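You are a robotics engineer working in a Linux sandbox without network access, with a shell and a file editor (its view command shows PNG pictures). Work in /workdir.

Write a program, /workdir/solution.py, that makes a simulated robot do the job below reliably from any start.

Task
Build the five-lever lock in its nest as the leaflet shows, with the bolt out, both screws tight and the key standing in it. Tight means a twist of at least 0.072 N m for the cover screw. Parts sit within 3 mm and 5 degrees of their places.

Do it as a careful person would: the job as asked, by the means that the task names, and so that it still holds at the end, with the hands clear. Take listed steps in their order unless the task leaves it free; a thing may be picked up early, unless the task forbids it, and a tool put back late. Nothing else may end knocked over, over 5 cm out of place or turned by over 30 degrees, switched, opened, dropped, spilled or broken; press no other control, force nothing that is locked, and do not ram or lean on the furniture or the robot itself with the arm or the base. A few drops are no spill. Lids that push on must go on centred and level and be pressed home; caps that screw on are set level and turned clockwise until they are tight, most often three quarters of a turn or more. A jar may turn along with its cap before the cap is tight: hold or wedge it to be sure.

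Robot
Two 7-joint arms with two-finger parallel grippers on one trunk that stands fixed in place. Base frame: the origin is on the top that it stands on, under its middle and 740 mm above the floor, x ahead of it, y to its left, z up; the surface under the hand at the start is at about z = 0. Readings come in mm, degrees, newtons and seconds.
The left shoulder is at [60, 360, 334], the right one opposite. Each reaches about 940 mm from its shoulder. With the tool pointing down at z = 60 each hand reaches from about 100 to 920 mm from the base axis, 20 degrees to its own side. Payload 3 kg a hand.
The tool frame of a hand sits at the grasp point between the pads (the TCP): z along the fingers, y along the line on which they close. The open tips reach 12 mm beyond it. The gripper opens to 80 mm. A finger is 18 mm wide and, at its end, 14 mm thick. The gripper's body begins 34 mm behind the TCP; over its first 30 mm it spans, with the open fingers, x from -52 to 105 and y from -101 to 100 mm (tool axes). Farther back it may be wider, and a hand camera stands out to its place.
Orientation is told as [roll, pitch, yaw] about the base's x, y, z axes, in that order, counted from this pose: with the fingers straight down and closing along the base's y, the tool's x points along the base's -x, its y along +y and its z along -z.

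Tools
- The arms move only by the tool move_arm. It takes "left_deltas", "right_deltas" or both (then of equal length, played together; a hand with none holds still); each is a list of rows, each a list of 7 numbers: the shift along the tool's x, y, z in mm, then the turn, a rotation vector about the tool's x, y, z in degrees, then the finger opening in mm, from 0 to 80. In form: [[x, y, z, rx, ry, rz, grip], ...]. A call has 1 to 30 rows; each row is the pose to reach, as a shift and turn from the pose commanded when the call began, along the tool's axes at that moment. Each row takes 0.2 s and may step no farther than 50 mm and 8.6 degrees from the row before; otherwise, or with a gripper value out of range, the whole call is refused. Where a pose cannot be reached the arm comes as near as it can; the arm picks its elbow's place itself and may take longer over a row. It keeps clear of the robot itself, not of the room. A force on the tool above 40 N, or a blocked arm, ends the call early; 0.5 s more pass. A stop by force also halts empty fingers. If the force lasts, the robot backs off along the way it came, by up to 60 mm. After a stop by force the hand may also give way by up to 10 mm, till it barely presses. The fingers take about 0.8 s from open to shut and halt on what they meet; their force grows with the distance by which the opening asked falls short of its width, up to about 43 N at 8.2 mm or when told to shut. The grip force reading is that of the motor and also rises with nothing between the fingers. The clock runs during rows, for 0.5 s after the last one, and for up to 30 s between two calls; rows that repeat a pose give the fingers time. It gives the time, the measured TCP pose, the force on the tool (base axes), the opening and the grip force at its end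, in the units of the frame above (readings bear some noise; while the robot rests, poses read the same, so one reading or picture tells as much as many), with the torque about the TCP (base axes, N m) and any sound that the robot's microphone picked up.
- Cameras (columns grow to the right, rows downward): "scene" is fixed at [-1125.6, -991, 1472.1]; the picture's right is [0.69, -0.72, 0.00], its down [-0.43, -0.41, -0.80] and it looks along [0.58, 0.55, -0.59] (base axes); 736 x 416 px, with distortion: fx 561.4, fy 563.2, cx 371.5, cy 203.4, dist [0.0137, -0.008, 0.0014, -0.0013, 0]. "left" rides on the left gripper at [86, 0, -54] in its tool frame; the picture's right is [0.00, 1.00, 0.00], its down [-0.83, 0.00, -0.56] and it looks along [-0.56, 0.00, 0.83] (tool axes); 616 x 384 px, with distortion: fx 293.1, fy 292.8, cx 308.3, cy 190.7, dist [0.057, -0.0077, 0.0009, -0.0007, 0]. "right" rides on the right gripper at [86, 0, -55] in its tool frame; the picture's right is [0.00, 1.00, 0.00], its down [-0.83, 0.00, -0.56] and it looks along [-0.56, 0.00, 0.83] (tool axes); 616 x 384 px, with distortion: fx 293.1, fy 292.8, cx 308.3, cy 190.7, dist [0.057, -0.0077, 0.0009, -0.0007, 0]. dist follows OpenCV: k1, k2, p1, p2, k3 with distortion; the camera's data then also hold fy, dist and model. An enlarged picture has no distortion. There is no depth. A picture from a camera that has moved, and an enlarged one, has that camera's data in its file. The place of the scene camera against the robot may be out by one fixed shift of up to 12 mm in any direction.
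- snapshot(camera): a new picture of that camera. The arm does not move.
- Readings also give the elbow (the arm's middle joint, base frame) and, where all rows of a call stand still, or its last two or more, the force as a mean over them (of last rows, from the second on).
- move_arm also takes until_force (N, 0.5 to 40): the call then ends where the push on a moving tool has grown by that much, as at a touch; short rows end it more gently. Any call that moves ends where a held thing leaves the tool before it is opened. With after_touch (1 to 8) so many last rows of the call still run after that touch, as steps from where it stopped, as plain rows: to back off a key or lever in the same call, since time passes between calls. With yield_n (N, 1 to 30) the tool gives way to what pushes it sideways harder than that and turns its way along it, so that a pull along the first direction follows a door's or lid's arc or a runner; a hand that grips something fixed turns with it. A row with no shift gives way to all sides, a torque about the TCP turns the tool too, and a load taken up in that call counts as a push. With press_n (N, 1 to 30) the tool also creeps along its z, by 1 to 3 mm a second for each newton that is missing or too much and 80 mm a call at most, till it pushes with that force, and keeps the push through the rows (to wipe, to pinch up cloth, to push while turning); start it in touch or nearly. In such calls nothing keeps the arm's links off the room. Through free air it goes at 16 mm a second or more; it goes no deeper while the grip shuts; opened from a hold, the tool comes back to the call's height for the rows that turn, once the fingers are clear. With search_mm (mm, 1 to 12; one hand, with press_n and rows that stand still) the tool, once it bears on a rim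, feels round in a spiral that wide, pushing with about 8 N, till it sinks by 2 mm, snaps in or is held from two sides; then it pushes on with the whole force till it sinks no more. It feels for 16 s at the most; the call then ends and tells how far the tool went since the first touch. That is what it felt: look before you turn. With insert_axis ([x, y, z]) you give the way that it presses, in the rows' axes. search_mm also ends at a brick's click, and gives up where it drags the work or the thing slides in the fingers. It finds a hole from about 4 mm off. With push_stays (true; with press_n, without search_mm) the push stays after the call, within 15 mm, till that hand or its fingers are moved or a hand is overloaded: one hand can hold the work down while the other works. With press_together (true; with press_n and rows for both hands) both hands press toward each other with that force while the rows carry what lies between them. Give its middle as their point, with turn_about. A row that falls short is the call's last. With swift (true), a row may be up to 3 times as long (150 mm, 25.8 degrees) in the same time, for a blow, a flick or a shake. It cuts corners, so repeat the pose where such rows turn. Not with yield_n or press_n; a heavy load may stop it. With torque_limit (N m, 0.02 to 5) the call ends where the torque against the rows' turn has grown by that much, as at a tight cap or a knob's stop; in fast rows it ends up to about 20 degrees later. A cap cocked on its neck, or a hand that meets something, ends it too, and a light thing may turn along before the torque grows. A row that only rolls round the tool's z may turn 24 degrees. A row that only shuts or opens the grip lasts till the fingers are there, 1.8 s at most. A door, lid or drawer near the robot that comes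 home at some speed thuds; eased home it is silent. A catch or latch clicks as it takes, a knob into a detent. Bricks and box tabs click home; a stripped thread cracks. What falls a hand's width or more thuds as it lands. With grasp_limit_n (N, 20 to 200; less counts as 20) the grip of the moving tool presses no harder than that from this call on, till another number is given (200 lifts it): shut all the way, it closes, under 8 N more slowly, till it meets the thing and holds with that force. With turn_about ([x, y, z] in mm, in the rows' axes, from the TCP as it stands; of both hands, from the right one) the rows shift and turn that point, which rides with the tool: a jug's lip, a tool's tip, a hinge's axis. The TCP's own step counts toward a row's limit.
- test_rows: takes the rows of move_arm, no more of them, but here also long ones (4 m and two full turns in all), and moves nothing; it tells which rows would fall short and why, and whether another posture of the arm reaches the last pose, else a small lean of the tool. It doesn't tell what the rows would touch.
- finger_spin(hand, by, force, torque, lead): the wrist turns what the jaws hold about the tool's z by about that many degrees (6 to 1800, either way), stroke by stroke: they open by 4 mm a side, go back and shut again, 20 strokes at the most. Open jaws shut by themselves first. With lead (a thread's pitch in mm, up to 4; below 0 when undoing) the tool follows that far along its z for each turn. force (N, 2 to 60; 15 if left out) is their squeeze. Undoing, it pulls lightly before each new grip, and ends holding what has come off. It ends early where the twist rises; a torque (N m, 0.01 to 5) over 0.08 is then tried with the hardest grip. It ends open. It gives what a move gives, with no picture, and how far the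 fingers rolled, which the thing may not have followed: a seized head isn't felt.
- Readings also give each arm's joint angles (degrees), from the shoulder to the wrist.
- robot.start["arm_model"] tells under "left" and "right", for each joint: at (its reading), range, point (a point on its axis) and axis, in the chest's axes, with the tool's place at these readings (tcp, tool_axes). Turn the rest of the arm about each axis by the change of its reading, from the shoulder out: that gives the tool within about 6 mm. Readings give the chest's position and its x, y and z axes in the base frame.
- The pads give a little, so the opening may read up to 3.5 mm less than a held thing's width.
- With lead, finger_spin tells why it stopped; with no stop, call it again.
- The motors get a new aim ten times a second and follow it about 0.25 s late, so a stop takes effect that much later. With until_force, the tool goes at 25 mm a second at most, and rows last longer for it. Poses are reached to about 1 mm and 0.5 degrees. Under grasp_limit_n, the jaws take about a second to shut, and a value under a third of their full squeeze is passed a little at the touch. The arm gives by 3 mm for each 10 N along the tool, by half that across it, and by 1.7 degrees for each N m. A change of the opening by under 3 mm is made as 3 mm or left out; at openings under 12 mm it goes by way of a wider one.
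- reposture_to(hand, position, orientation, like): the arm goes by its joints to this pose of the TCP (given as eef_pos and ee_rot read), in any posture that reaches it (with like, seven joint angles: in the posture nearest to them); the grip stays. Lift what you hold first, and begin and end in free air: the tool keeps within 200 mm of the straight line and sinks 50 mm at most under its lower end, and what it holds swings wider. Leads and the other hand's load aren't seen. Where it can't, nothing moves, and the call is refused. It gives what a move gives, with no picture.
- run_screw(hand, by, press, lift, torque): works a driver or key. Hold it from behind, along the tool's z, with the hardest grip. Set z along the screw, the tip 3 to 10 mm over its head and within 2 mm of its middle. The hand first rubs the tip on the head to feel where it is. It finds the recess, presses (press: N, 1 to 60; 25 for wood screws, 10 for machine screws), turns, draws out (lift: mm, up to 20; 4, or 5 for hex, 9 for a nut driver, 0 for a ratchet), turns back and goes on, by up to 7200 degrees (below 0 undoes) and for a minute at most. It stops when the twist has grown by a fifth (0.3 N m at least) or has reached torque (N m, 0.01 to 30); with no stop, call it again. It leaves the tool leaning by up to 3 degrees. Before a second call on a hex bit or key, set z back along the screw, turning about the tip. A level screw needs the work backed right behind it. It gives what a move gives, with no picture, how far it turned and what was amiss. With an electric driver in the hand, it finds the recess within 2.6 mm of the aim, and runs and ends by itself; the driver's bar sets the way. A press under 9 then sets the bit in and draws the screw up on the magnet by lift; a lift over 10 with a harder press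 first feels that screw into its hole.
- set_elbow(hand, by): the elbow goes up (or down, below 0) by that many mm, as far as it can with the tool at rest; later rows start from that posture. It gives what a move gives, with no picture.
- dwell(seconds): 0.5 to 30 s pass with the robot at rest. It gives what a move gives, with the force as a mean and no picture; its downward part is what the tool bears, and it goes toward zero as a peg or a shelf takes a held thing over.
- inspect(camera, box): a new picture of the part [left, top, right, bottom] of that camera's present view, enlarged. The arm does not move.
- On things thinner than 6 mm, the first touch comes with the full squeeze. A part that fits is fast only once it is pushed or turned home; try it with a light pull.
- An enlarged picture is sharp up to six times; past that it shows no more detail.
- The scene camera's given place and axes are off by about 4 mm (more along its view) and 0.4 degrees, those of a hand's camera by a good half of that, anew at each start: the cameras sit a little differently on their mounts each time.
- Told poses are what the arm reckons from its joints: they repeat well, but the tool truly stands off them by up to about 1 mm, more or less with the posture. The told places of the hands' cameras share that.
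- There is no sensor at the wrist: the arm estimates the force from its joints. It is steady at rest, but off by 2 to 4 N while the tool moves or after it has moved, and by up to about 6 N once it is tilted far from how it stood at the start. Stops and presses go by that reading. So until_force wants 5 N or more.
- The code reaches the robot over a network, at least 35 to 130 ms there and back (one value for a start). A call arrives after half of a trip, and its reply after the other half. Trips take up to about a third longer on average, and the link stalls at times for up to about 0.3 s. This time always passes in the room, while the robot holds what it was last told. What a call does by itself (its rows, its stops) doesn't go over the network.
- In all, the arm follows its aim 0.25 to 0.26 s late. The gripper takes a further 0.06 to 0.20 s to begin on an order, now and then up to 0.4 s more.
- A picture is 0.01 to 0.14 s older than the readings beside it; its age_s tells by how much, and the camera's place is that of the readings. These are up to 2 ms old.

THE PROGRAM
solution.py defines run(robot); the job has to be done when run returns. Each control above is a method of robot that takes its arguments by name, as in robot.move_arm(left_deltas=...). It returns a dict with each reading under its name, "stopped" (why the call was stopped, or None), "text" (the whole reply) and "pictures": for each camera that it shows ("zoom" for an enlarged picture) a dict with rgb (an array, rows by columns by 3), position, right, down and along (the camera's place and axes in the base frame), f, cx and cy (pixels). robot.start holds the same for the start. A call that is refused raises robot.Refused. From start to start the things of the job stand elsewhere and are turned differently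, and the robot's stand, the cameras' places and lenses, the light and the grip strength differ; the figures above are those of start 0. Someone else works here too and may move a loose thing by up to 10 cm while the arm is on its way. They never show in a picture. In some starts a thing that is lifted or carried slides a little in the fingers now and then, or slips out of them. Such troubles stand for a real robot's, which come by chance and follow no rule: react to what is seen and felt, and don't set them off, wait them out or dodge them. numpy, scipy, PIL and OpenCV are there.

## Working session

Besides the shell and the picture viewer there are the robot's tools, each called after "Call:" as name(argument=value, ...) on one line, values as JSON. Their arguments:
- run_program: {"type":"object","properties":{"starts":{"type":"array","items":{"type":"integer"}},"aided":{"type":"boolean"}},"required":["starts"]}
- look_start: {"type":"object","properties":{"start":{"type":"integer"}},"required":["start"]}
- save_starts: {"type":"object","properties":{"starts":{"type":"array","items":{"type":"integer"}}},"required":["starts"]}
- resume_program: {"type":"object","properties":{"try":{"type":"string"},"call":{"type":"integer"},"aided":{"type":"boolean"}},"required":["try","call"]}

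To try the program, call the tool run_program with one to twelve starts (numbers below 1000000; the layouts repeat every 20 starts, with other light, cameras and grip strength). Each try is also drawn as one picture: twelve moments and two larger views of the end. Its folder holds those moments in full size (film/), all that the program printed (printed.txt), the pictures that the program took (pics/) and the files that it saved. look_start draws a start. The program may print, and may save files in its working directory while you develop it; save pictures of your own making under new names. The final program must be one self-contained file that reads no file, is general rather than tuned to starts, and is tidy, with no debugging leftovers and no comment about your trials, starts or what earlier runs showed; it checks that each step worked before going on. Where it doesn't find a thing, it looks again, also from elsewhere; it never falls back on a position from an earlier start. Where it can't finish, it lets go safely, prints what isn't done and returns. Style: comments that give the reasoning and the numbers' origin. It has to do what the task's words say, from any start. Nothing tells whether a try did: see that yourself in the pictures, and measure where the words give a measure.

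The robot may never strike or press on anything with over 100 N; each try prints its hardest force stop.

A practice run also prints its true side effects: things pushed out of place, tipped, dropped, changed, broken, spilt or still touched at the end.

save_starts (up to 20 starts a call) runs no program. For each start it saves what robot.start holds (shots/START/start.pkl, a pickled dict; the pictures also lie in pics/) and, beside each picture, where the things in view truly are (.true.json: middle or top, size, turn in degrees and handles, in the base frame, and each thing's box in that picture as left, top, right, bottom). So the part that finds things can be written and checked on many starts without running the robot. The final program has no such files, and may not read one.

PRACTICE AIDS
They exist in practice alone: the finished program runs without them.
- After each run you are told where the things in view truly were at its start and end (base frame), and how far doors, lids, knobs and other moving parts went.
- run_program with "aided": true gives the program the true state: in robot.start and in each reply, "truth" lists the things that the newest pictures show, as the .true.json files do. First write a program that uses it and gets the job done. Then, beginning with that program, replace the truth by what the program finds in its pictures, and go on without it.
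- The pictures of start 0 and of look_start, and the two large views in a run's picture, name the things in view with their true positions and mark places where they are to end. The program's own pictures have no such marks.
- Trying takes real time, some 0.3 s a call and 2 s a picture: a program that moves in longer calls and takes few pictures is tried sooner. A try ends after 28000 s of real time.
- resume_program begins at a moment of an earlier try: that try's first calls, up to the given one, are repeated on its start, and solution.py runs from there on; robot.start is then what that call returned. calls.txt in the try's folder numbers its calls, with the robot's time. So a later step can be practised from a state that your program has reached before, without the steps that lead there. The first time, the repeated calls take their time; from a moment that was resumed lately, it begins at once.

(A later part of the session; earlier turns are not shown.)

View /workdir/dev/m.png

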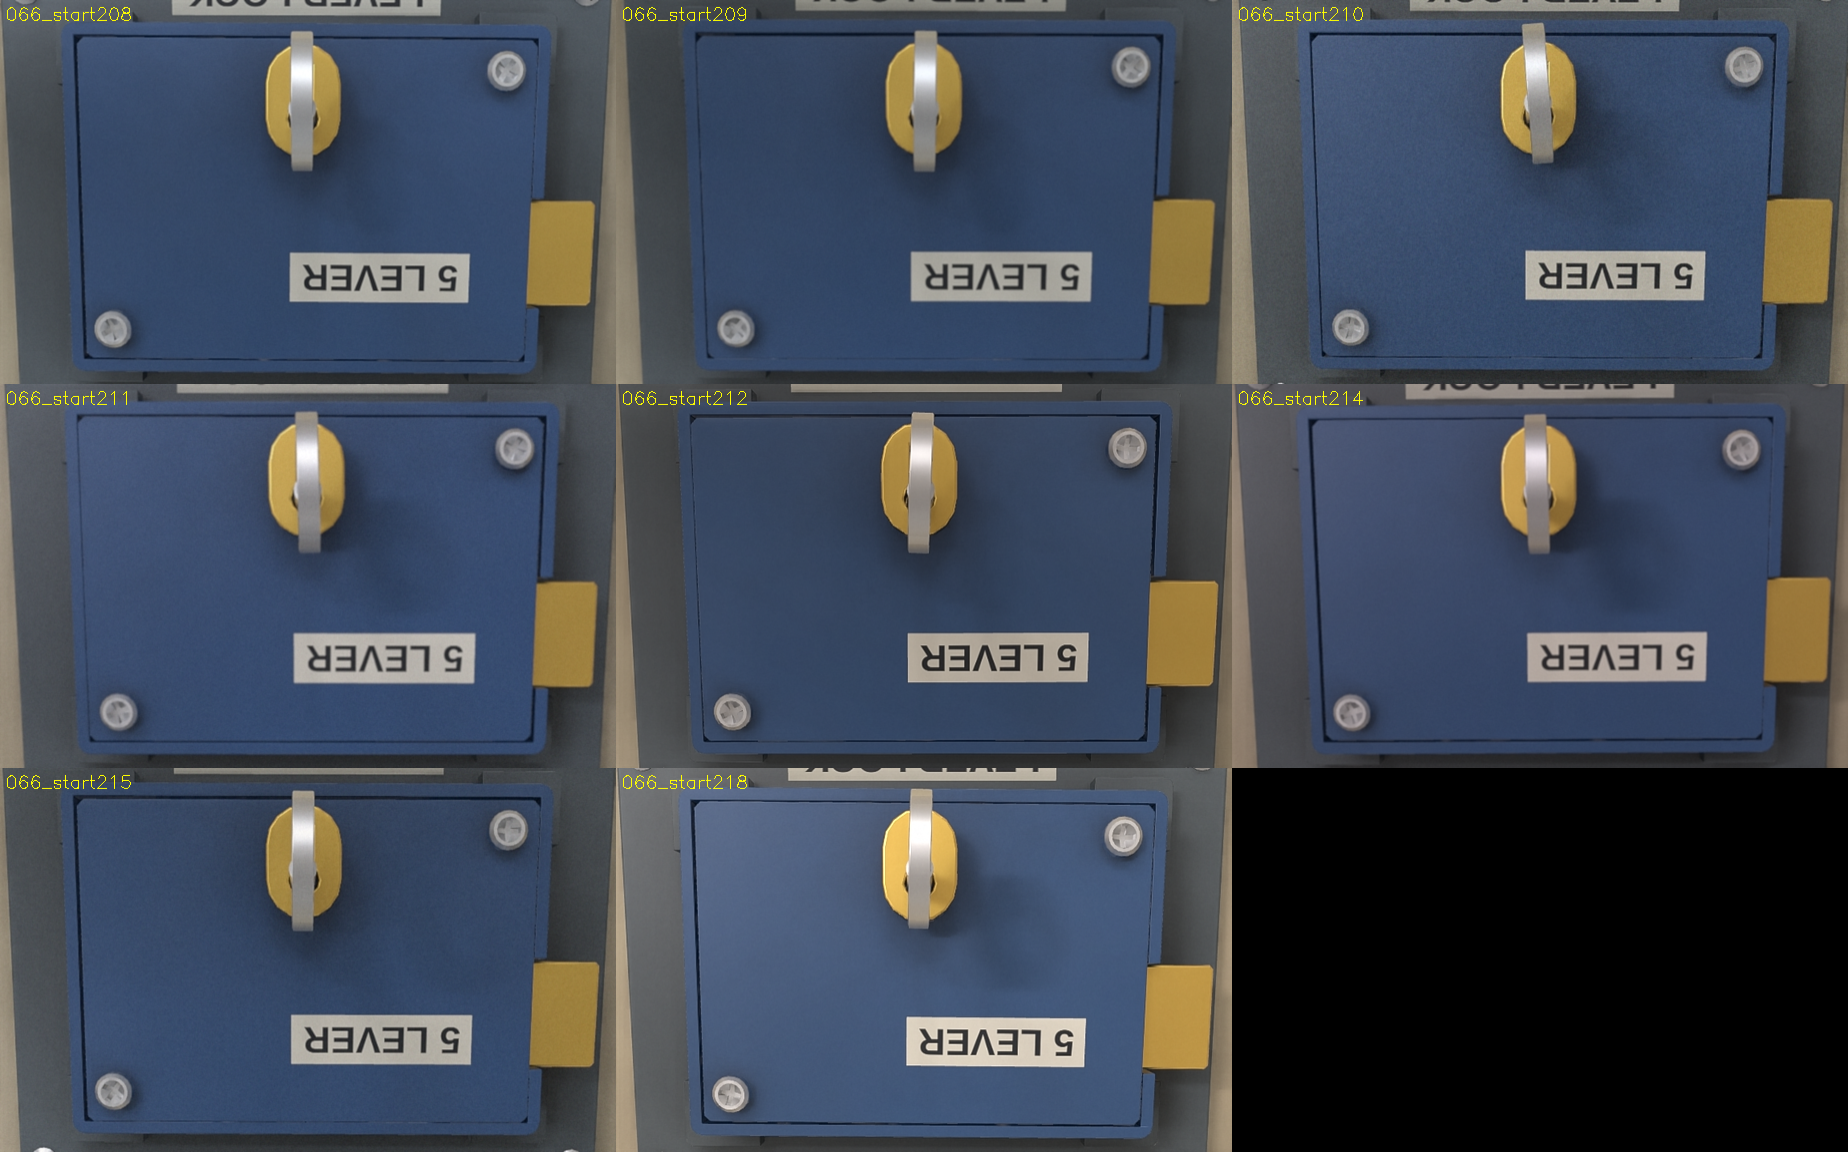

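```bash
cd /workdir; cat dev/v.py; wc -l src/*; cat dev/mk.sh
```

```text
import sys,re,glob,cv2,numpy as np
# compact check of whole tries: offsets seen after placing, screw checks, and the last view of each
ims=[]
for d in sorted(glob.glob('runs/%s_start*'%sys.argv[1])):
    try: L=open(d+'/log.txt').read().split('\n')
    except OSError: L=[]
    off={}
    for l in L:
        m=re.search(r'placed (.*) off \[(.*)\]',l)
        if m: v=np.array(m.group(2).split(),float); off[m.group(1).replace(' lever','')]='%.1f/%+.1f/%.0f'%(np.hypot(*v[:2]),v[2],np.linalg.norm(v[3:]))
    if L: print(d[5:],' '.join('%s %s'%kv for kv in off.items()),'| like',re.findall(r'likeness (\S+)','\n'.join(L)),'heads',[x.split()[2] for x in re.findall(r'head .* off \[(.*)\]','\n'.join(L))],'done',sum('>> done' in l for l in L))
    p=sorted(f for f in glob.glob(d+'/pics/*.png') if 'zoom' in f)
    im=cv2.imread(p[-2]); cv2.putText(im,d[5:],(5,20),0,0.6,(0,255,255),1); ims.append(cv2.resize(im,(616,384)))
while len(ims)%3: ims.append(ims[0]*0)
cv2.imwrite('dev/m.png',np.vstack([np.hstack(ims[i:i+3]) for i in range(0,len(ims),3)]))
    89 src/10_geom.py
   342 src/20_shapes.py
   288 src/30_vision.py
   310 src/40_room.py
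   296 src/50_hand.py
   482 src/60_find.py
   652 src/70_job.py
  2459 total
#!/bin/bash
# dev build: sources with their #DEV lines, and the helpers
cd /workdir; cat src/[1-7]*.py dev/devkit.py "$@" > solution.py; python3 -m py_compile solution.py
```

```bash
cd /workdir; sed -n 1,330p src/70_job.py
```

```text
# ----------------------------------------------------------------------------------------------
# The job
# ----------------------------------------------------------------------------------------------

Plan = collections.namedtuple('Plan', 'hand hold sign pitch goal cost')
TRIES = 30  # for each step; most mishaps take one to four of them


class Job(Workplace):
    def __init__(self, robot):
        super().__init__(robot)
        self.tried = collections.Counter()  # a cost on what has been tried before, so that the next try differs
        self.misses = 0  # grasps in a row that failed
        # Both screws are started before either is tightened, so that the cover can still give way to the second.
        self.todo = [('put in', part) for part in self.parts]
        self.todo[-1:-1] = [('tighten', screw) for screw in self.screws]
        self.todo.append(('check', self.bolt))

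    # -- planning a grasp

    def opening_for(self, plan, part, G):
        """The widest opening that leaves the fingers room at G, and that room."""
        high = raised(G, part.sink + 1.8)  # the tips may stop on what the part lies on
        shut = self.room.clearance(plan.hand.body(high, plan.hold.width), part) + 1  # no wall between pad and part
        options = []
        for more in (14, 9) if plan.hold.skew else (14, 9, 5, 3):
            opening = max(plan.hold.width + more, 14)
            room = min(shut, self.room.clearance(plan.hand.body(high, opening), part)) if shut > 0 else shut
            if room > 0 and part.shape.distance(apply(inv(part.pose) @ high, hand_skin(round(opening))[:, :3])).min() < 0.2:
                room = -1  # another piece of the part itself is in the way
            if room > 0 and any(self.takes_too(other, G, opening) for other in self.beneath(part)):
                room = -1
            options.append((min(room, 2) + more / 14, opening, room))
        return max(options)[1:]

    @staticmethod
    def takes_too(other, G, opening):
        """Whether the jaws would also shut on this lever under the one at G; not if a fingertip comes down on it."""
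        pad, aside = apply(G, PAD[PAD[:, 1] == 0]), np.arange(-opening / 2 - 14, opening / 2 + 14)
        tips = pad[pad[:, 2] < pad[:, 2].min() + 0.5].mean(0) + aside[:, None] * G[:3, 1]
        on = np.abs(aside[other.shape.distance(apply(inv(other.pose), tips)) < 1])
        return len(on) > 0 and on.max() < opening / 2 + 2.5

    def hover(self, part, G):
        """The pose over G at which the fingertips are 20 mm above the part."""
        return raised(G, apply(part.pose, part.shape.points)[:, 2].max() - apply(G, PAD)[:, 2].min() + 20)

    def first_look(self, hand, part, hover, opening):
        """A pose beside the hover, for a second line of sight that the fingers don't block."""
        ahead, aside = np.cross(hover[:3, 1], Z), hover[:3, 1]
        points = apply(part.pose, part.shape.points[::7])

        def cost(T):
            a, b = ((U @ hand.mount)[:3, 3] - part.middle() for U in (T, hover))
            parallax = math.degrees(math.atan2(np.linalg.norm(np.cross(a, b)), a @ b))
            return (hand.strain(T) + self.crowding(hand, T) - 10 * hand.sees(T, points, opening) + max(0, 10 - parallax)
                    + max(0, 12 - self.room.clearance(hand.body(T, opening))))

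        steps_aside = (45 * ahead, 40 * aside, -40 * aside, -35 * ahead, 20 * ahead + 30 * aside, 20 * ahead - 30 * aside, 30 * Z)
        return min((shift(*(step + (0, 0, 15))) @ hover for step in steps_aside), key=cost)

    def entry(self, part, goal):
        """How far above the goal a carried part arrives: 6 mm over all that stands round it."""
        top = RIM if self.in_lock(goal) else 0
        return max(top + 6 - apply(goal, part.shape.points)[:, 2].min(), part.entry + 3 if self.in_lock(goal) else 0)

    def plans(self, part, goals):
        """All ways to bring the part to one of the goals (pose, cost) in a single grasp, the best first."""
        queue, count = [], itertools.count()
        for (rank, hold), sign, (order, pitch) in itertools.product(enumerate(part.holds), (1, -1), enumerate(part.pitches)):
            if abs((part.pose[:3, :3] @ hold.axis)[2]) > 0.55 or abs(pitch) > hold.steepest:
                continue
            G = grasp(part, hold, sign, pitch)
            for hand in self.hands:
                cost = 1.5 * rank + 0.3 * order + hand.strain(G) + apart(hand.aim, G)[0] / 1000
                cost += self.crowding(hand, G) + self.tried[part, hand, hold, sign]
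                queue.append((cost, next(count), Plan(hand, hold, sign, pitch, None, None), G, None))
        heapq.heapify(queue)
        # Clearance takes time to work out, so each part of the cost is added only when a plan comes up.
        while queue and queue[0][0] < math.inf:
            cost, _, plan, G, P = heapq.heappop(queue)
            hand = plan.hand
            if plan.cost is not None:
                yield plan, G, P
                continue
            room = self.opening_for(plan, part, G)[1] if P is None else self.room_at_goal(plan, part, P)
            cost += max(0, 3 - room)
            if room > 0.3 and P is not None:
                heapq.heappush(queue, (cost, next(count), plan._replace(cost=cost), G, P))
            elif room > 0.3:
                for goal, extra in goals:
                    P = goal @ inv(part.pose) @ grasp(part, plan.hold, plan.sign, plan.pitch, shut=True)
                    leaning = lean(P @ DOWN)
                    if abs(P[2, 1]) < 0.5 and (leaning < 62 and not plan.hold.skew if self.in_lock(goal) else leaning < 78):
                        extra += hand.strain(P) + abs(hand.polar(P)[3] - hand.polar(G)[3]) / 200 + max(0, leaning - 50) / 10
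                        heapq.heappush(queue, (cost + extra, next(count), plan._replace(goal=goal), G, P))

    def room_at_goal(self, plan, part, P):
        """The room round the hand once it has let go; the pads give by 1 mm in all, and they may just touch."""
        opening = plan.hold.width - 1 + part.slack
        return self.room.clearance(plan.hand.body(raised(P, part.let_go + 0.5), opening, loaded=False), part) + 1

    def plan(self, part, goals):
        """The best plan that the controller agrees with."""
        barred = set()
        for plan, G, P in itertools.islice((way for way in self.plans(part, goals) if way[0][:4] not in barred), 24):
            hand, opening = plan.hand, self.opening_for(plan, part, G)[0]
            log('  plan', part.name, plan.hand.side, 'hold', plan.hold.point, 'pitch', plan.pitch, 'yaw', round(heading(G @ DOWN)), '->', round(heading(P @ DOWN)), 'lean', round(lean(P @ DOWN)), 'cost %.1f' % plan.cost, 'room %.1f %.1f' % (self.opening_for(plan, part, G)[1], self.room_at_goal(plan, part, P)), '' if self.in_lock(plan.goal) else to_six(plan.goal))  #DEV
            route = [self.first_look(hand, part, self.hover(part, G), opening), *self.route(plan, part, G)]
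            if self.reaches(hand, route, opening):
                return plan
            if not self.reaches(hand, route[:3], opening):
                barred.add(plan[:4])
        return None

    def route(self, plan, part, G):
        """The tool's rough way from above the grasp G to the goal."""
        hover, P = self.hover(part, G), plan.goal @ inv(part.pose) @ G
        return [hover, G, *plan.hand.arc_way(hover, raised(P, self.entry(part, plan.goal)), 0, 80), P]

    def cost_from(self, part, T, goals):
        """What the best plan would cost if the part lay at T."""
        pose, part.pose = part.pose, T
        cost = next((plan.cost for plan, _, _ in self.plans(part, goals)), 30)
        part.pose = pose
        return cost

    def spare_place(self, part):
        """The middle of the nearest patch of bench with room for the part and the fingers."""
        ring = np.array([(x, y, 1) for r in (0.5, 1) for x, y in arc(0, 0, r * (part.shape.ball[1] + 25), n=16)])

        def worth(place):
            # The hand's body reaches 110 mm to the sides, and only the tall things come up to it.
            room = min(thing.shape.distance(apply(inv(thing.pose), place + ring)).min() - 90 * (thing in self.tall)
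                       for thing in self.room.things if thing.pose is not None and thing is not part)
            return min(room, 30) - np.linalg.norm(place - part.middle()) / 30

        return max((np.array([x, y, 0.0]) for x in range(160, 461, 30) for y in range(-330, 331, 30)), key=worth)

    def spare_goals(self, part, flats, onward):
        """Ways to put the part down on the bench, each with the cost of taking it on from there to the onward goals."""
        place, goals = self.spare_place(part), []
        for flat, yaw in itertools.product(flats, range(0, 360, 30)):
            spot = frame(place) @ turn(rz=yaw) @ shift(*-apply(flat, part.shape.ball[0])[:2])
            cost = self.cost_from(part, spot @ flat, onward)
            goals += [(spot @ T, cost + tilt / 20) for T, tilt in part.set_downs(flat)]
        return goals

    # -- moving a part

    def pick(self, part, plan):
        hand, hold = plan.hand, plan.hold

        def aim():
            G = grasp(part, hold, plan.sign, plan.pitch)
            opening, room = self.opening_for(plan, part, G)
            if room < 0 or hand.strain(G) == math.inf:
                raise Trouble('the %s needs another grasp' % part.name)
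            return G, opening

        G, opening = aim()
        self.travel(hand, self.first_look(hand, part, self.hover(part, G), opening), opening)
        self.limber(hand, self.route(plan, part, G))
        part.sure = False
        fit = self.closer(hand, part, [part.pose], 14, (3, 3, 1.5, 1.5, 1.5, 5), 180 if part in self.screws else 10)
        if fit is None or fit.quality < SEEN:
            raise Trouble('the %s is not where it was' % part.name)
        turned = apart(part.pose, part.tidied(fit.pose))[1] > 20
        part.pose, part.sure = part.tidied(fit.pose), True
        if turned:
            raise Trouble('the %s lies another way round' % part.name)
        hand.go(self.hover(part, aim()[0]))
        part.sure = False
        fit = self.stereo(hand, part, fit)
        if fit is None:
            raise Trouble('the %s is not where it was' % part.name)
        self.accept(part, fit)
        G, opening = aim()
        hover = self.hover(part, G)
        hand.move(hover, openings=opening)
        hand.settle(raised(G, min(12, hover[2, 3] - G[2, 3] - 18)), min(0.9, (opening - hold.width) / 7))
        part.sure = False
        enough = max(part.sink + 2, hold.below - 2.5)  # the tips may stop on what it lies on, or hold it less deep
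        short = hand.lower(G[2, 3], 3, enough)
        if short > enough:
            raise Trouble('the fingers met something above the %s' % part.name)
        if hand.reply['stopped']:
            hand.rise(0.3)
        # Shutting centres the part and squares it to the pads.
        held = inv(hand.pose) @ part.pose
        point, axis = apply(held, hold.point), held[:3, :3] @ hold.axis * plan.sign
        square = frame(point * (1, 0, 1), Rotation.align_vectors([Y], [axis])[0].as_matrix()) @ frame(-point)
        hand.grip(0, grasp_limit_n=part.squeeze)
        show(hand, '  grip short %.1f off %s' % (short, (inv(G) @ hand.pose)[:3, 3]))  #DEV
        if not -3.5 < hand.gap - hold.width < 1.5 or hand.gap < 1:
            raise Trouble('the fingers did not shut on the %s' % part.name)
        hand.part, hand.held, hand.took, hand.grip_width = part, square @ held, hand.pose, hand.gap
        hand.rise(hover[2, 3] - G[2, 3] - 5, 10)

    def measure(self, hand, hold):
        """See how the part sits in the fingers now; return whether it shows."""
        part, shape = hand.part, hand.part.shape
        view = hand.look(apply(hand.pose @ hand.held, shape.points), 6)
        guess, screens = view.tool @ hand.held, self.room.screens(part)
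        point = apply(guess, hold.point)
        x, _, z = apply(inv(view.tool), point) - hand.mount[:3, 3]
        about = frame(point, view.tool[:3, :3]) @ turn(ry=math.degrees(math.atan2(x, z)))  # z along the line of sight
        # One picture tells distance poorly, so that is kept from before the grasp unless the part has slid.
        fit = refine([view], shape, guess, (1, 0.5, 0.1, 1.5, 3, 1.5), screens=screens, about=about)
        guesses = [about @ shift(z=dz) @ turn(ry=a) @ inv(about) @ guess for dz in {0, -part.doubt, part.doubt}
                   for a in (0, -4, 4, -8, 8, -14, 14, -22, 22)]
        guesses += [guess @ frame(hold.point) @ turn(*(a * axis)) @ inv(frame(hold.point))
                    for axis in part.rolls for a in range(-30, 31, 3)]
        peaks = scan(view, shape, guesses, 8, max(part.cell / 3, 1 / view.scale(point)), 4, plane=about)
        slides = (refine([view], shape, T, (2, 0.5, 0.1 + 0.7 * part.doubt, 2, 5, 2), screens=screens, about=about) for _, T in peaks)
        slid = best(slid for slid in slides if abs(apply(inv(about) @ slid.pose, hold.point)[1]) < 2.5) or fit  # between the pads
        if slid.quality > fit.quality + 0.06:
            fit = slid
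        keep(view, part.name + ' held', fit, screens, 'change %s slid q %.2f %s' % (to_six(inv(about) @ fit.pose @ inv(guess) @ about), slid.quality, to_six(inv(about) @ slid.pose @ inv(guess) @ about)))  #DEV
        if fit.quality > 0.4:
            hand.held = inv(view.tool) @ fit.pose
        return fit.quality > 0.4

    def arrive(self, hand, part, goal):
        """Bring the part over its place in the lock, measuring the case on the way; return the corrected goal.

        It takes two views to tell the distance, and from straight above the cover would hide the whole case.
        """
        arrival, wide = raised(goal @ inv(hand.held), self.entry(part, goal)), 85 if part is self.cover else 40
        sides = sorted((raised(arrival @ shift(y=y), 15) for y in (-wide, wide)), key=lambda T: apart(hand.aim, T)[0])
        sides = [T for T in sides if hand.strain(T) < math.inf and self.room.clearance(hand.body(T, hand.gap), part) > 5]
        *firsts, last = sides if sides and part is self.cover else sides[:1] + [arrival]
        views = []
        for T in firsts:
            self.travel(hand, T)
            views.append(self.case_view(hand))
        self.travel(hand, last)
        goal = self.refit_case(hand, *views) @ goal
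        if last is not arrival:
            self.travel(hand, raised(goal @ inv(hand.held), self.entry(part, goal)))
        return goal

    def put_down(self, part, plan):
        hand = plan.hand
        P = plan.goal @ inv(hand.held)
        self.travel(hand, raised(P, self.entry(part, plan.goal)))
        level = self.tool_for(plan, part, plan.goal)
        P = P if level is None else level  # a part that has slid too far to be set down level is let go as it is
        hand.settle(raised(P, 4), 2)
        hand.lower(P[2, 3] - 2)

    def put_in(self, part, plan):
        hand, goal = plan.hand, plan.goal
        for enough in (1.3, 1.3, 2.2):  # the last time, the look afterwards has to decide
            goal = self.arrive(hand, part, goal)
            P = self.tool_for(plan, part, goal)
            if P is None:
                raise Trouble('the %s has slid too far in the fingers' % part.name)
            hand.settle(raised(P, part.entry), 0.45)
            P = raised(P, part.let_go)
            if self.peck(hand, P) if part in self.screws else self.seat(hand, P, 0 if part.let_go else 1) < enough:
                return
            hand.rise(P[2, 3] + self.entry(part, goal) - hand.aim[2, 3], 5)
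        raise Trouble('the %s does not go into its place' % part.name)

    def tool_for(self, plan, part, goal):
        """The tool's pose that brings the part, as it sits in the fingers now, to the goal, or None; the hand goes over it."""
        hand = plan.hand
        seen = self.measure(hand, plan.hold)
        P = part.nearest_goal(goal, hand.pose @ hand.held) @ inv(hand.held)
        if not seen or self.room_at_goal(plan, part, P) < -1.5:
            return None
        arrival = raised(P, self.entry(part, goal))
        if apart(hand.aim, arrival)[0] > 3 or apart(hand.aim, arrival)[1] > 2:
            hand.go(arrival, 10)
        return P

    def seat(self, hand, P, beyond):
        """Bring the tool down to P, feeling round for the way if the load catches; return how far it fell short."""
        if hand.lower(P[2, 3] - beyond, enough=1.3 + beyond) > 1.3 + beyond:
            log('  seat caught', (hand.pose - P)[:3, 3])  #DEV
            hand.feel_in()
        miss = (P - hand.pose)[:3, 3]
        log('  seat off', -miss)  #DEV
        if miss[2] > -1.3 and np.hypot(*miss[:2]) > 2:  # feeling round has dragged it along
            hand.move(shift(*miss[:2], 1) @ hand.aim, 2)
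        return -miss[2]

    def peck(self, hand, P):
        """A screw that is dragged tips over in the fingers, so its hole is found by pecking; return whether it is in.

        The hole catches the tip from 1 mm off.  Most pecks lie along the line of sight, which is least
        sure.  On the cover the tip stops 3 to 4.5 mm short; in the hole it goes on till a fingertip
        meets the cover, and the screw drops the rest of the way once it is let go.
        """
        ahead, aside, highest = np.cross(P[:3, 1], Z), P[:3, 1], 0
        for a, b in ((0, 0), (1.5, 0), (-1.5, 0), (3, 0), (-3, 0), (0.7, 1.2), (0.7, -1.2), (-0.7, 1.2), (-0.7, -1.2), (4.5, 0), (-4.5, 0)):
            if highest:
                hand.rise(P[2, 3] + 6.5 - hand.pose[2, 3])
                hand.settle(raised(shift(*(a * ahead + b * aside)) @ P, 6.5), 0.4)
            short = hand.lower(P[2, 3] - 1, enough=2) - 1
            log('  peck', (a, b), 'off', (hand.pose - P)[:3, 3])  #DEV
            if short < np.clip(highest - 1, 2.6, 3.2):
                return True
            highest = max(highest, short)
        return False

    def release(self, hand):
        """Let go, and rise till the fingertips are 25 mm above the part."""
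        part, hand.part = hand.part, None
        part.pose, part.sure = hand.pose @ hand.held, False
        hand.grip(max(hand.gap + part.slack, 14))
        hand.rise(apply(part.pose, part.shape.points)[:, 2].max() - apply(hand.pose, PAD)[:, 2].min() + 25, 10)

    def confirm(self, hand, part):
        """Look whether the part that was just let go lies in its place."""
        goal = part.resting(self.case.pose)
        fit = self.closer(hand, part, [goal, raised(goal, 3)], 3, (1, 1, 1, 1.5, 1.5, 3), 5)
        if fit and fit.quality > SEEN:
            log('  placed', part.name, 'off', to_six(inv(goal) @ fit.pose))  #DEV
            part.pose = fit.pose
            part.sure = part.is_home(self.case.pose, fit.pose)
        if not part.sure:
            raise Trouble('the %s does not look seated' % part.name)

    def shift_aside(self, part):
        """Put the part down in the open, the right way up if there is room to swing it, or else as it lies."""
        goals = self.spare_goals(part, part.flats, part.goals(self.case.pose))
        lying = max(part.rests, key=lambda rest: rest[2, :3] @ part.pose[2, :3])
        plan = self.misses < 3 and (self.plan(part, goals) or self.plan(part, self.spare_goals(part, [lying], goals)))
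```

```bash
cd /workdir; sed -n 331,652p src/70_job.py
```

```text
        if plan:
            self.carry(part, plan)
        else:
            self.drag(part, goals)

    def ways_out(self, part, goals):
        """Level shifts (cost, angle, step) along which the part can slide; the cost is that of taking it on to a goal."""
        def room(T):
            return self.room.clearance(padded(apply(T, part.shape.points), 0), part)

        start, ways = raised(part.pose, 1.2), []
        up = part.pose[:3, :3] @ max((rest[2, :3] for rest in part.rests), key=lambda up: up @ part.pose[2, :3])
        for angle in range(0, 360, 30):
            way, cost = turn(rz=angle)[:3, 0], 30
            slope = np.clip(-up @ way, 0, 0.4)  # it rides up what it leans on
            ways.append((cost + 3 * self.tried[part, angle] + 5, angle, 12 * way))  # where it can't slide, it may turn
            for length in range(3, 55, 3):
                T = shift(*(length * way + min(length * slope, 6) * Z)) @ start
                if room(T) < min(room(start), 0) - 0.3:
                    break
                if length in (6, 12, 21, 36, 54):
                    for _ in range(3):  # it drops off the edge of what it lies on
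                        T = raised(T, -max(room(T), 0))
                    cost = 0.3 * cost + 0.7 * self.cost_from(part, T, goals)  # it may get only part of the way
                    ways.append((cost + 3 * self.tried[part, angle] - length / 100, angle, length * way))
        return ways

    def presses(self, spot, part=None):
        """Hands, their poses and openings with a fingertip on this spot of the bench or of a part; the best first.

        With the jaws wide open, one fingertip reaches into places that the hand as a whole can't get over.
        """
        options = []
        for pitch, ahead in ((0, 0), (0, -5), (0, 5), (25, 0), (32, 0), (39, 0), (46, 0), (53, 0)):
            tool = tool_pose((0, 0, 0), pitch=pitch)
            pad = apply(tool, PAD[PAD[:, 1] == 0])
            tool = frame(-pad[pad[:, 2] < pad[:, 2].min() + 0.1].mean(0)) @ tool
            for hand, yaw, aside in itertools.product(self.hands, np.arange(0, 360, 7.5 if pitch else 30), (0, -7, 7, -46, 46, -51, 51)):
                T = frame(spot) @ turn(rz=yaw) @ shift(ahead, aside) @ tool
                cost = hand.strain(T) + self.crowding(hand, T) + pitch / 20 + abs(ahead) / 15 + abs(aside) / 30
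                options.append((cost + apart(hand.aim, T)[0] / 1000, hand, T, 80 if abs(aside) > 7 else 0))
        return ((hand, T, opening) for cost, hand, T, opening in sorted(options, key=lambda option: option[0])
                if cost < 10 and self.room.clearance(hand.body(raised(T, 1.2), opening), part) > 1)

    def slide(self, part, hand, T, opening, strokes, press):
        """For each stroke, touch down with the tool at T, press so many mm deeper (1.5 make 5 N) and shift by that much."""
        above = self.hover(part, T)
        self.travel(hand, above, opening)
        for stroke in strokes:
            hand.settle(raised(T, 10), 0.7)
            if hand.lower(T[2, 3] - 4, enough=7) < 7:
                show(hand, '  pressed')  #DEV
                start = raised(hand.pose, -press)
                end = shift(*stroke) @ start
                hand.play([start, *steps(start, end, min(2, np.linalg.norm(stroke) / 5)), end], until_force=12)
                show(hand, '  slid')  #DEV
            hand.rise(10, 10)
        hand.rise(above[2, 3] - hand.aim[2, 3], 10)

    def drags(self, part, goals):
        """The ways to move a part with a fingertip that the controller agrees with, the best first.

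        The finger presses on its top.  A screw tends to roll from under it, so that is pushed from behind
        where there is room, with the fingertip 1 mm above the bench.
        """
        points, middle = apply(part.pose, part.shape.points), part.middle()
        top = points[np.argmax(points[:, 2] - 0.3 * np.hypot(*(points - middle)[:, :2].T))]

        @functools.lru_cache(maxsize=None)
        def poses(angle):
            if angle is None:
                return dict(enumerate(itertools.islice(self.presses(top, part), 50)))
            way = turn(rz=angle)[:3, 0]
            x, y, _ = middle + (((points - middle) @ way).min() - 11) * way
            behind = self.room.first_hit((x, y, max(points[:, 2].min(), 0) + 1), (x, y, 0))
            return dict(enumerate(itertools.islice(self.presses(behind), 50)))

        ways = self.ways_out(part, goals)
        options = [(cost + 5, angle, step, None) for cost, angle, step in ways]
        options += [(cost, angle, step * (1 + 5 / np.linalg.norm(step)), angle) for cost, angle, step in ways if part in self.screws]
        for _, angle, step, side in sorted(options, key=lambda option: option[0]):
            for i, (hand, T, opening) in list(poses(side).items()):
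                track = (shift(*(share * step + 1.2 * Z)) @ T for share in (1, 0.7, 0.4))
                if all(self.room.clearance(hand.body(U, opening), part) > 1 and self.crowding(hand, U) < 10 for U in track):
                    if self.reaches(hand, [self.hover(part, T), T, shift(*step) @ T, shift(*(step + 120 * Z)) @ T], opening):
                        yield angle, (hand, T, opening, [step], 1.5 if side is None else -1)
                    del poses(side)[i]

    def drag(self, part, goals):
        """Move a part that can't be grasped where it lies to where it can."""
        self.misses, part.sure = 0, False
        angle, stroke = next(self.drags(part, goals), (None, None))
        if stroke is None:
            raise Trouble('no hand can grasp the %s' % part.name)
        log('  drag', part.name, stroke[0].side, stroke[3], 'from', stroke[1][:3, 3], 'yaw', round(heading(stroke[1] @ DOWN)), 'lean', round(lean(stroke[1] @ DOWN)), stroke[2], stroke[4])  #DEV
        self.tried[part, angle] += 1
        self.slide(part, *stroke)

    def rub_in(self, cover):
        """Slide the cover to and fro under the fingertips, beside its label, and return the hand that did it.

        It has only 0.4 mm of play, so one edge often stays up on the rim when it is let go; this drops it in.
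        """
        for hand, T, opening in itertools.islice(self.presses(apply(cover.pose, (25, 10, 2.4)), cover), 10):
            if self.reaches(hand, [self.hover(cover, T), T], opening):
                diagonals = [(3, 3, 0), (-3, -3, 0), (3, -3, 0), (-3, 3, 0)]
                self.slide(cover, hand, T, opening, diagonals @ self.case.pose[:3, :3].T, 0.8)
                hand.grip(80)
                cover.pose = cover.resting(self.case.pose)
                self.refit_case(hand)
                return hand
        raise Trouble('no hand can press the cover home')

    def carry(self, part, plan):
        self.tried[part, plan.hand, plan.hold, plan.sign] += 0.7
        self.misses += 1
        self.pick(part, plan)
        self.misses = 0
        practice_drop(self, part, plan)  #DEV
        if self.in_lock(plan.goal):
            self.put_in(part, plan)
            self.release(plan.hand)
            self.confirm(self.rub_in(part) if part is self.cover else plan.hand, part)
        else:
            self.put_down(part, plan)
            self.release(plan.hand)
            part.sure = any(part.pose[2, :3] @ rest[2, :3] > 0.99 for rest in part.rests)

    def recover(self):
        """Get the hands empty and clear after a mishap.  A load goes back to where it was taken, or else straight down."""
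        for hand in self.hands:
            with contextlib.suppress(Trouble):
                if hand.part:
                    self.travel(hand, raised(hand.took, 35))
            with contextlib.suppress(Trouble):
                if hand.part:
                    hand.lower(hand.took[2, 3] - 2, 4)
            with contextlib.suppress(Trouble):
                if hand.part:
                    self.release(hand)
            if hand.pose[2, 3] < 110 or hand.halted:
                if hand.opening < hand.gap + 2:
                    hand.grip(max(hand.gap + 6, 14))
                self.back_off(hand)

    def back_off(self, hand):
        """Lift a hand.  Close to the robot itself it may have to go outward for that."""
        for x, y in ((0, 0), (50, 0), (50, 50 * hand.sign), (100, 0)):
            way = steps(hand.aim, shift(x, y, 45) @ hand.aim, 10)
            if (x == 0 or all(self.room.clearance(hand.body(T, hand.gap)) > 3 for T in way)) and hand.can_follow(way):
                hand.play(way)
                return
        hand.move(raised(hand.aim, 45), 10)

    def bring(self, part):
        """Take the part into the lock, or else to where it is easier to grasp."""
        burden, goals = self.lying_on(part), part.goals(self.case.pose)
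        plan = not burden and self.misses < 3 and self.plan(part, goals)
        if plan and plan.cost > 7:  # two easy grasps are surer than a hard one
            detour = self.plan(part, self.spare_goals(part, part.flats, goals))
            plan = detour if detour and detour.cost + 1 < plan.cost else plan
        if burden and not burden.sure:
            self.locate(burden)
        elif plan:
            self.carry(part, plan)
        else:
            self.shift_aside(burden or part)

    def build_in(self, part, task):
        for _ in range(TRIES):
            try:
                for hand in self.hands:
                    self.unwind(hand)
                if not part.sure:
                    self.locate(part)
                if not part.is_home(self.case.pose, part.pose):
                    self.bring(part)
                if part.is_home(self.case.pose, part.pose):
                    if task == 'tighten':
                        self.tighten(part)
                    return
            except Trouble as trouble:
                print(trouble)
                self.recover()
                if part.pose is None:
                    break
        raise Trouble('could not %s the %s' % (task, part.name))

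    def lying_on(self, part):
        """A screw that lies on this part, if there is one."""
        for screw in self.screws:
            if screw is not part and screw.pose is not None and screw not in self.done:
                below = apply(inv(part.pose), [np.r_[screw.middle()[:2], part.pose[2, 3] + 1]])
                if part.shape.distance(below)[0] < 1:
                    return screw
        return None

    # -- the screws

    def head_view(self, hand, screw, above):
        """Fit the head of a standing screw from the pose above; return its height over the cover and the picture."""
        hand.settle(above, 1)
        self.refit_case(hand)
        hole = self.case.pose @ screw.hole
        view = hand.look([apply(hole, (0, 0, 4))], 12)
        screens = self.room.screens(*self.screws)
        fit = best(refine([view], HEAD, raised(hole, z), (0.3, 0.3, 1.5, 1, 1, 0.1), (0.8, 0.5, 0.35, 0.3), screens)
                   for z in range(8))
        keep(view, 'head', fit, screens, 'off %s' % to_six(inv(hole) @ fit.pose))  #DEV
        if fit.quality < SEEN:
            screw.sure = False
            raise Trouble('%s is not seen in its hole' % screw.name)
        screw.pose = fit.pose
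        return (inv(hole) @ fit.pose)[2, 3], view

    def turning_hand(self, screw):
        """A hand, its pose at the start of a stroke, and the longest stroke (degrees) that it has room for."""
        options = []
        for hand, yaw, swing in itertools.product(self.hands, range(-180, 180, 15), (167, 119, 71)):
            # The fingertips stay 1.6 mm above the cover, and so have 1.4 mm of the seated head's side.
            poses = [tool_pose(apply(self.case.pose @ screw.hole, (0, 0, 13.6)), yaw=yaw - a) for a in np.linspace(0, swing, 6)]
            twists = [hand.polar(T)[3] for T in poses]
            if np.ptp(twists) < 180:
                cost = max(map(hand.strain, poses)) + (167 - swing) / 40 + abs(np.mean(twists) + 45) / 200
                options.append((cost + apart(hand.aim, poses[0])[0] / 500, hand, poses, swing))
        for cost, hand, poses, swing in sorted(options, key=lambda option: option[0]):
            if (cost < math.inf and all(self.room.clearance(hand.body(raised(T, 6), 18), screw) > 5 for T in poses)
                    and self.reaches(hand, [raised(poses[0], 35), *poses], 18)):
                log('  tighten', hand.side, 'yaw', heading(poses[0] @ DOWN), 'swing', swing, 'cost', cost)  #DEV
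                return hand, poses[0], swing
        raise Trouble('no hand can turn %s' % screw.name)

    def tighten(self, screw):
        """Turn a standing screw home with the fingers."""
        hand, start, swing = self.turning_hand(screw)
        above = raised(start, 35)
        self.travel(hand, above, 18)
        height, view = self.head_view(hand, screw, above)
        start = frame(apply(screw.pose, (0, 0, 13.6 - height)), start[:3, :3])
        stalls = 0
        while stalls < 4:
            # M5 has a pitch of 0.8 mm.  Once the screw is tight, the pads just slip on its head.
            start = self.strokes(hand, start, swing, math.ceil(np.clip(height / 0.8 * 360 + 150, 1, 1400) / swing), 3.5)
            before, (height, view) = height, self.head_view(hand, screw, above)
            if height < 1.2:
                first = self.recess(view, screw)
                self.strokes(hand, start, 45, 1, 0)
                height, view = self.head_view(hand, screw, above)
                likeness = cv2.matchTemplate(self.recess(view, screw), first[12:-12, 12:-12], cv2.TM_CCOEFF_NORMED).max()
                log('  likeness %.2f' % likeness)  #DEV
                keep_image('recess', np.hstack([first, self.recess(view, screw)]))  #DEV
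                if likeness > 0.9:
                    return
            stalls += height > before - 0.5
        raise Trouble('%s does not go in' % screw.name)

    def strokes(self, hand, start, swing, count, grip):
        """Shut on a head, turn clockwise, open and turn back, so many times; return the start, centred on the head."""
        hand.settle(raised(start, 8), 1)
        hand.settle(start, 0.5)
        centre, n, limit = hand.aim, math.ceil(swing / 23.9), 200 if grip else 28
        offset = start @ inv(centre)
        for _ in range(count):
            turned = [centre @ turn(rz=swing * i / n) @ shift(z=0.4 * i / n) for i in range(n + 1)]
            done = hand.play(turned, grip, grasp_limit_n=limit)
            show(hand, '  stroke')  #DEV
            if not done or not 5.5 < hand.gap < 10.5:
                raise Trouble('the fingers lost the head of the screw')
            # A head that is gripped off centre pulls the tool aside, by twice that much after half a turn.
            pull = shift(*0.4 * (hand.pose - turned[-1])[:2, 3])
            hand.aim, centre = turned[-1], pull @ centre
            hand.play([hand.aim] + [pull @ T for T in turned[::-1]], 16)
        return offset @ centre

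    @staticmethod
    def recess(view, screw):
        """The top of the head as seen from straight above, 10 px a mm."""
        x, y = np.mgrid[-4.2:4.21:0.1, -4.2:4.21:0.1]
        return view.colours(view.project(apply(screw.pose, (0, 0, 4.2)) + np.dstack([x, y, 0 * x]))).mean(2)

    # -- all of it

    def run(self):
        self.survey()
        while self.todo:
            task, part = self.todo[0]
            if skipped(part) and task != 'check': self.todo.pop(0); continue  #DEV
            log('=====', task, part.name, 't', self.left.robot_time())  #DEV
            checkpoint(self, part.name)  #DEV
            if practice(self, part, task): continue  #DEV
            if task == 'check':
                self.last_look()
            else:
                self.build_in(part, task)
            self.done.add(part)
            if part is self.cover:  # from here on, case and cover are seen as one, and nothing under the cover
                self.case.shape, self.bolt.shape = SHUT_CASE, BOLT_HEAD
                self.room.things = [thing for thing in self.room.things if thing not in (*self.levers, self.curtain, part)]
            print('done: %s the %s' % (task, part.name))
            self.todo.pop(0)

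    def last_look(self):
        """From well above, so that the hands end clear, check that the bolt is still out."""
        for hand in self.hands:
            self.unwind(hand)
        hand = self.vantage(self.case.middle(), 230)
        if hand:
            self.refit_case(hand)
            goal = self.bolt.resting(self.case.pose)
            fit = self.closer(hand, self.bolt, [goal], 8, (3, 3, 0.1, 0.2, 0.2, 2), 2)
            if fit.quality < SEEN or apart(goal, fit.pose)[0] > 3:
                raise Trouble('the bolt is not out')


def run(robot):
    job = Job(robot)
    try:
        job.run()
    except Trouble as trouble:
        print(trouble)
        job.recover()
        print('not done:', ', '.join('%s the %s' % (task, part.name) for task, part in job.todo))
```

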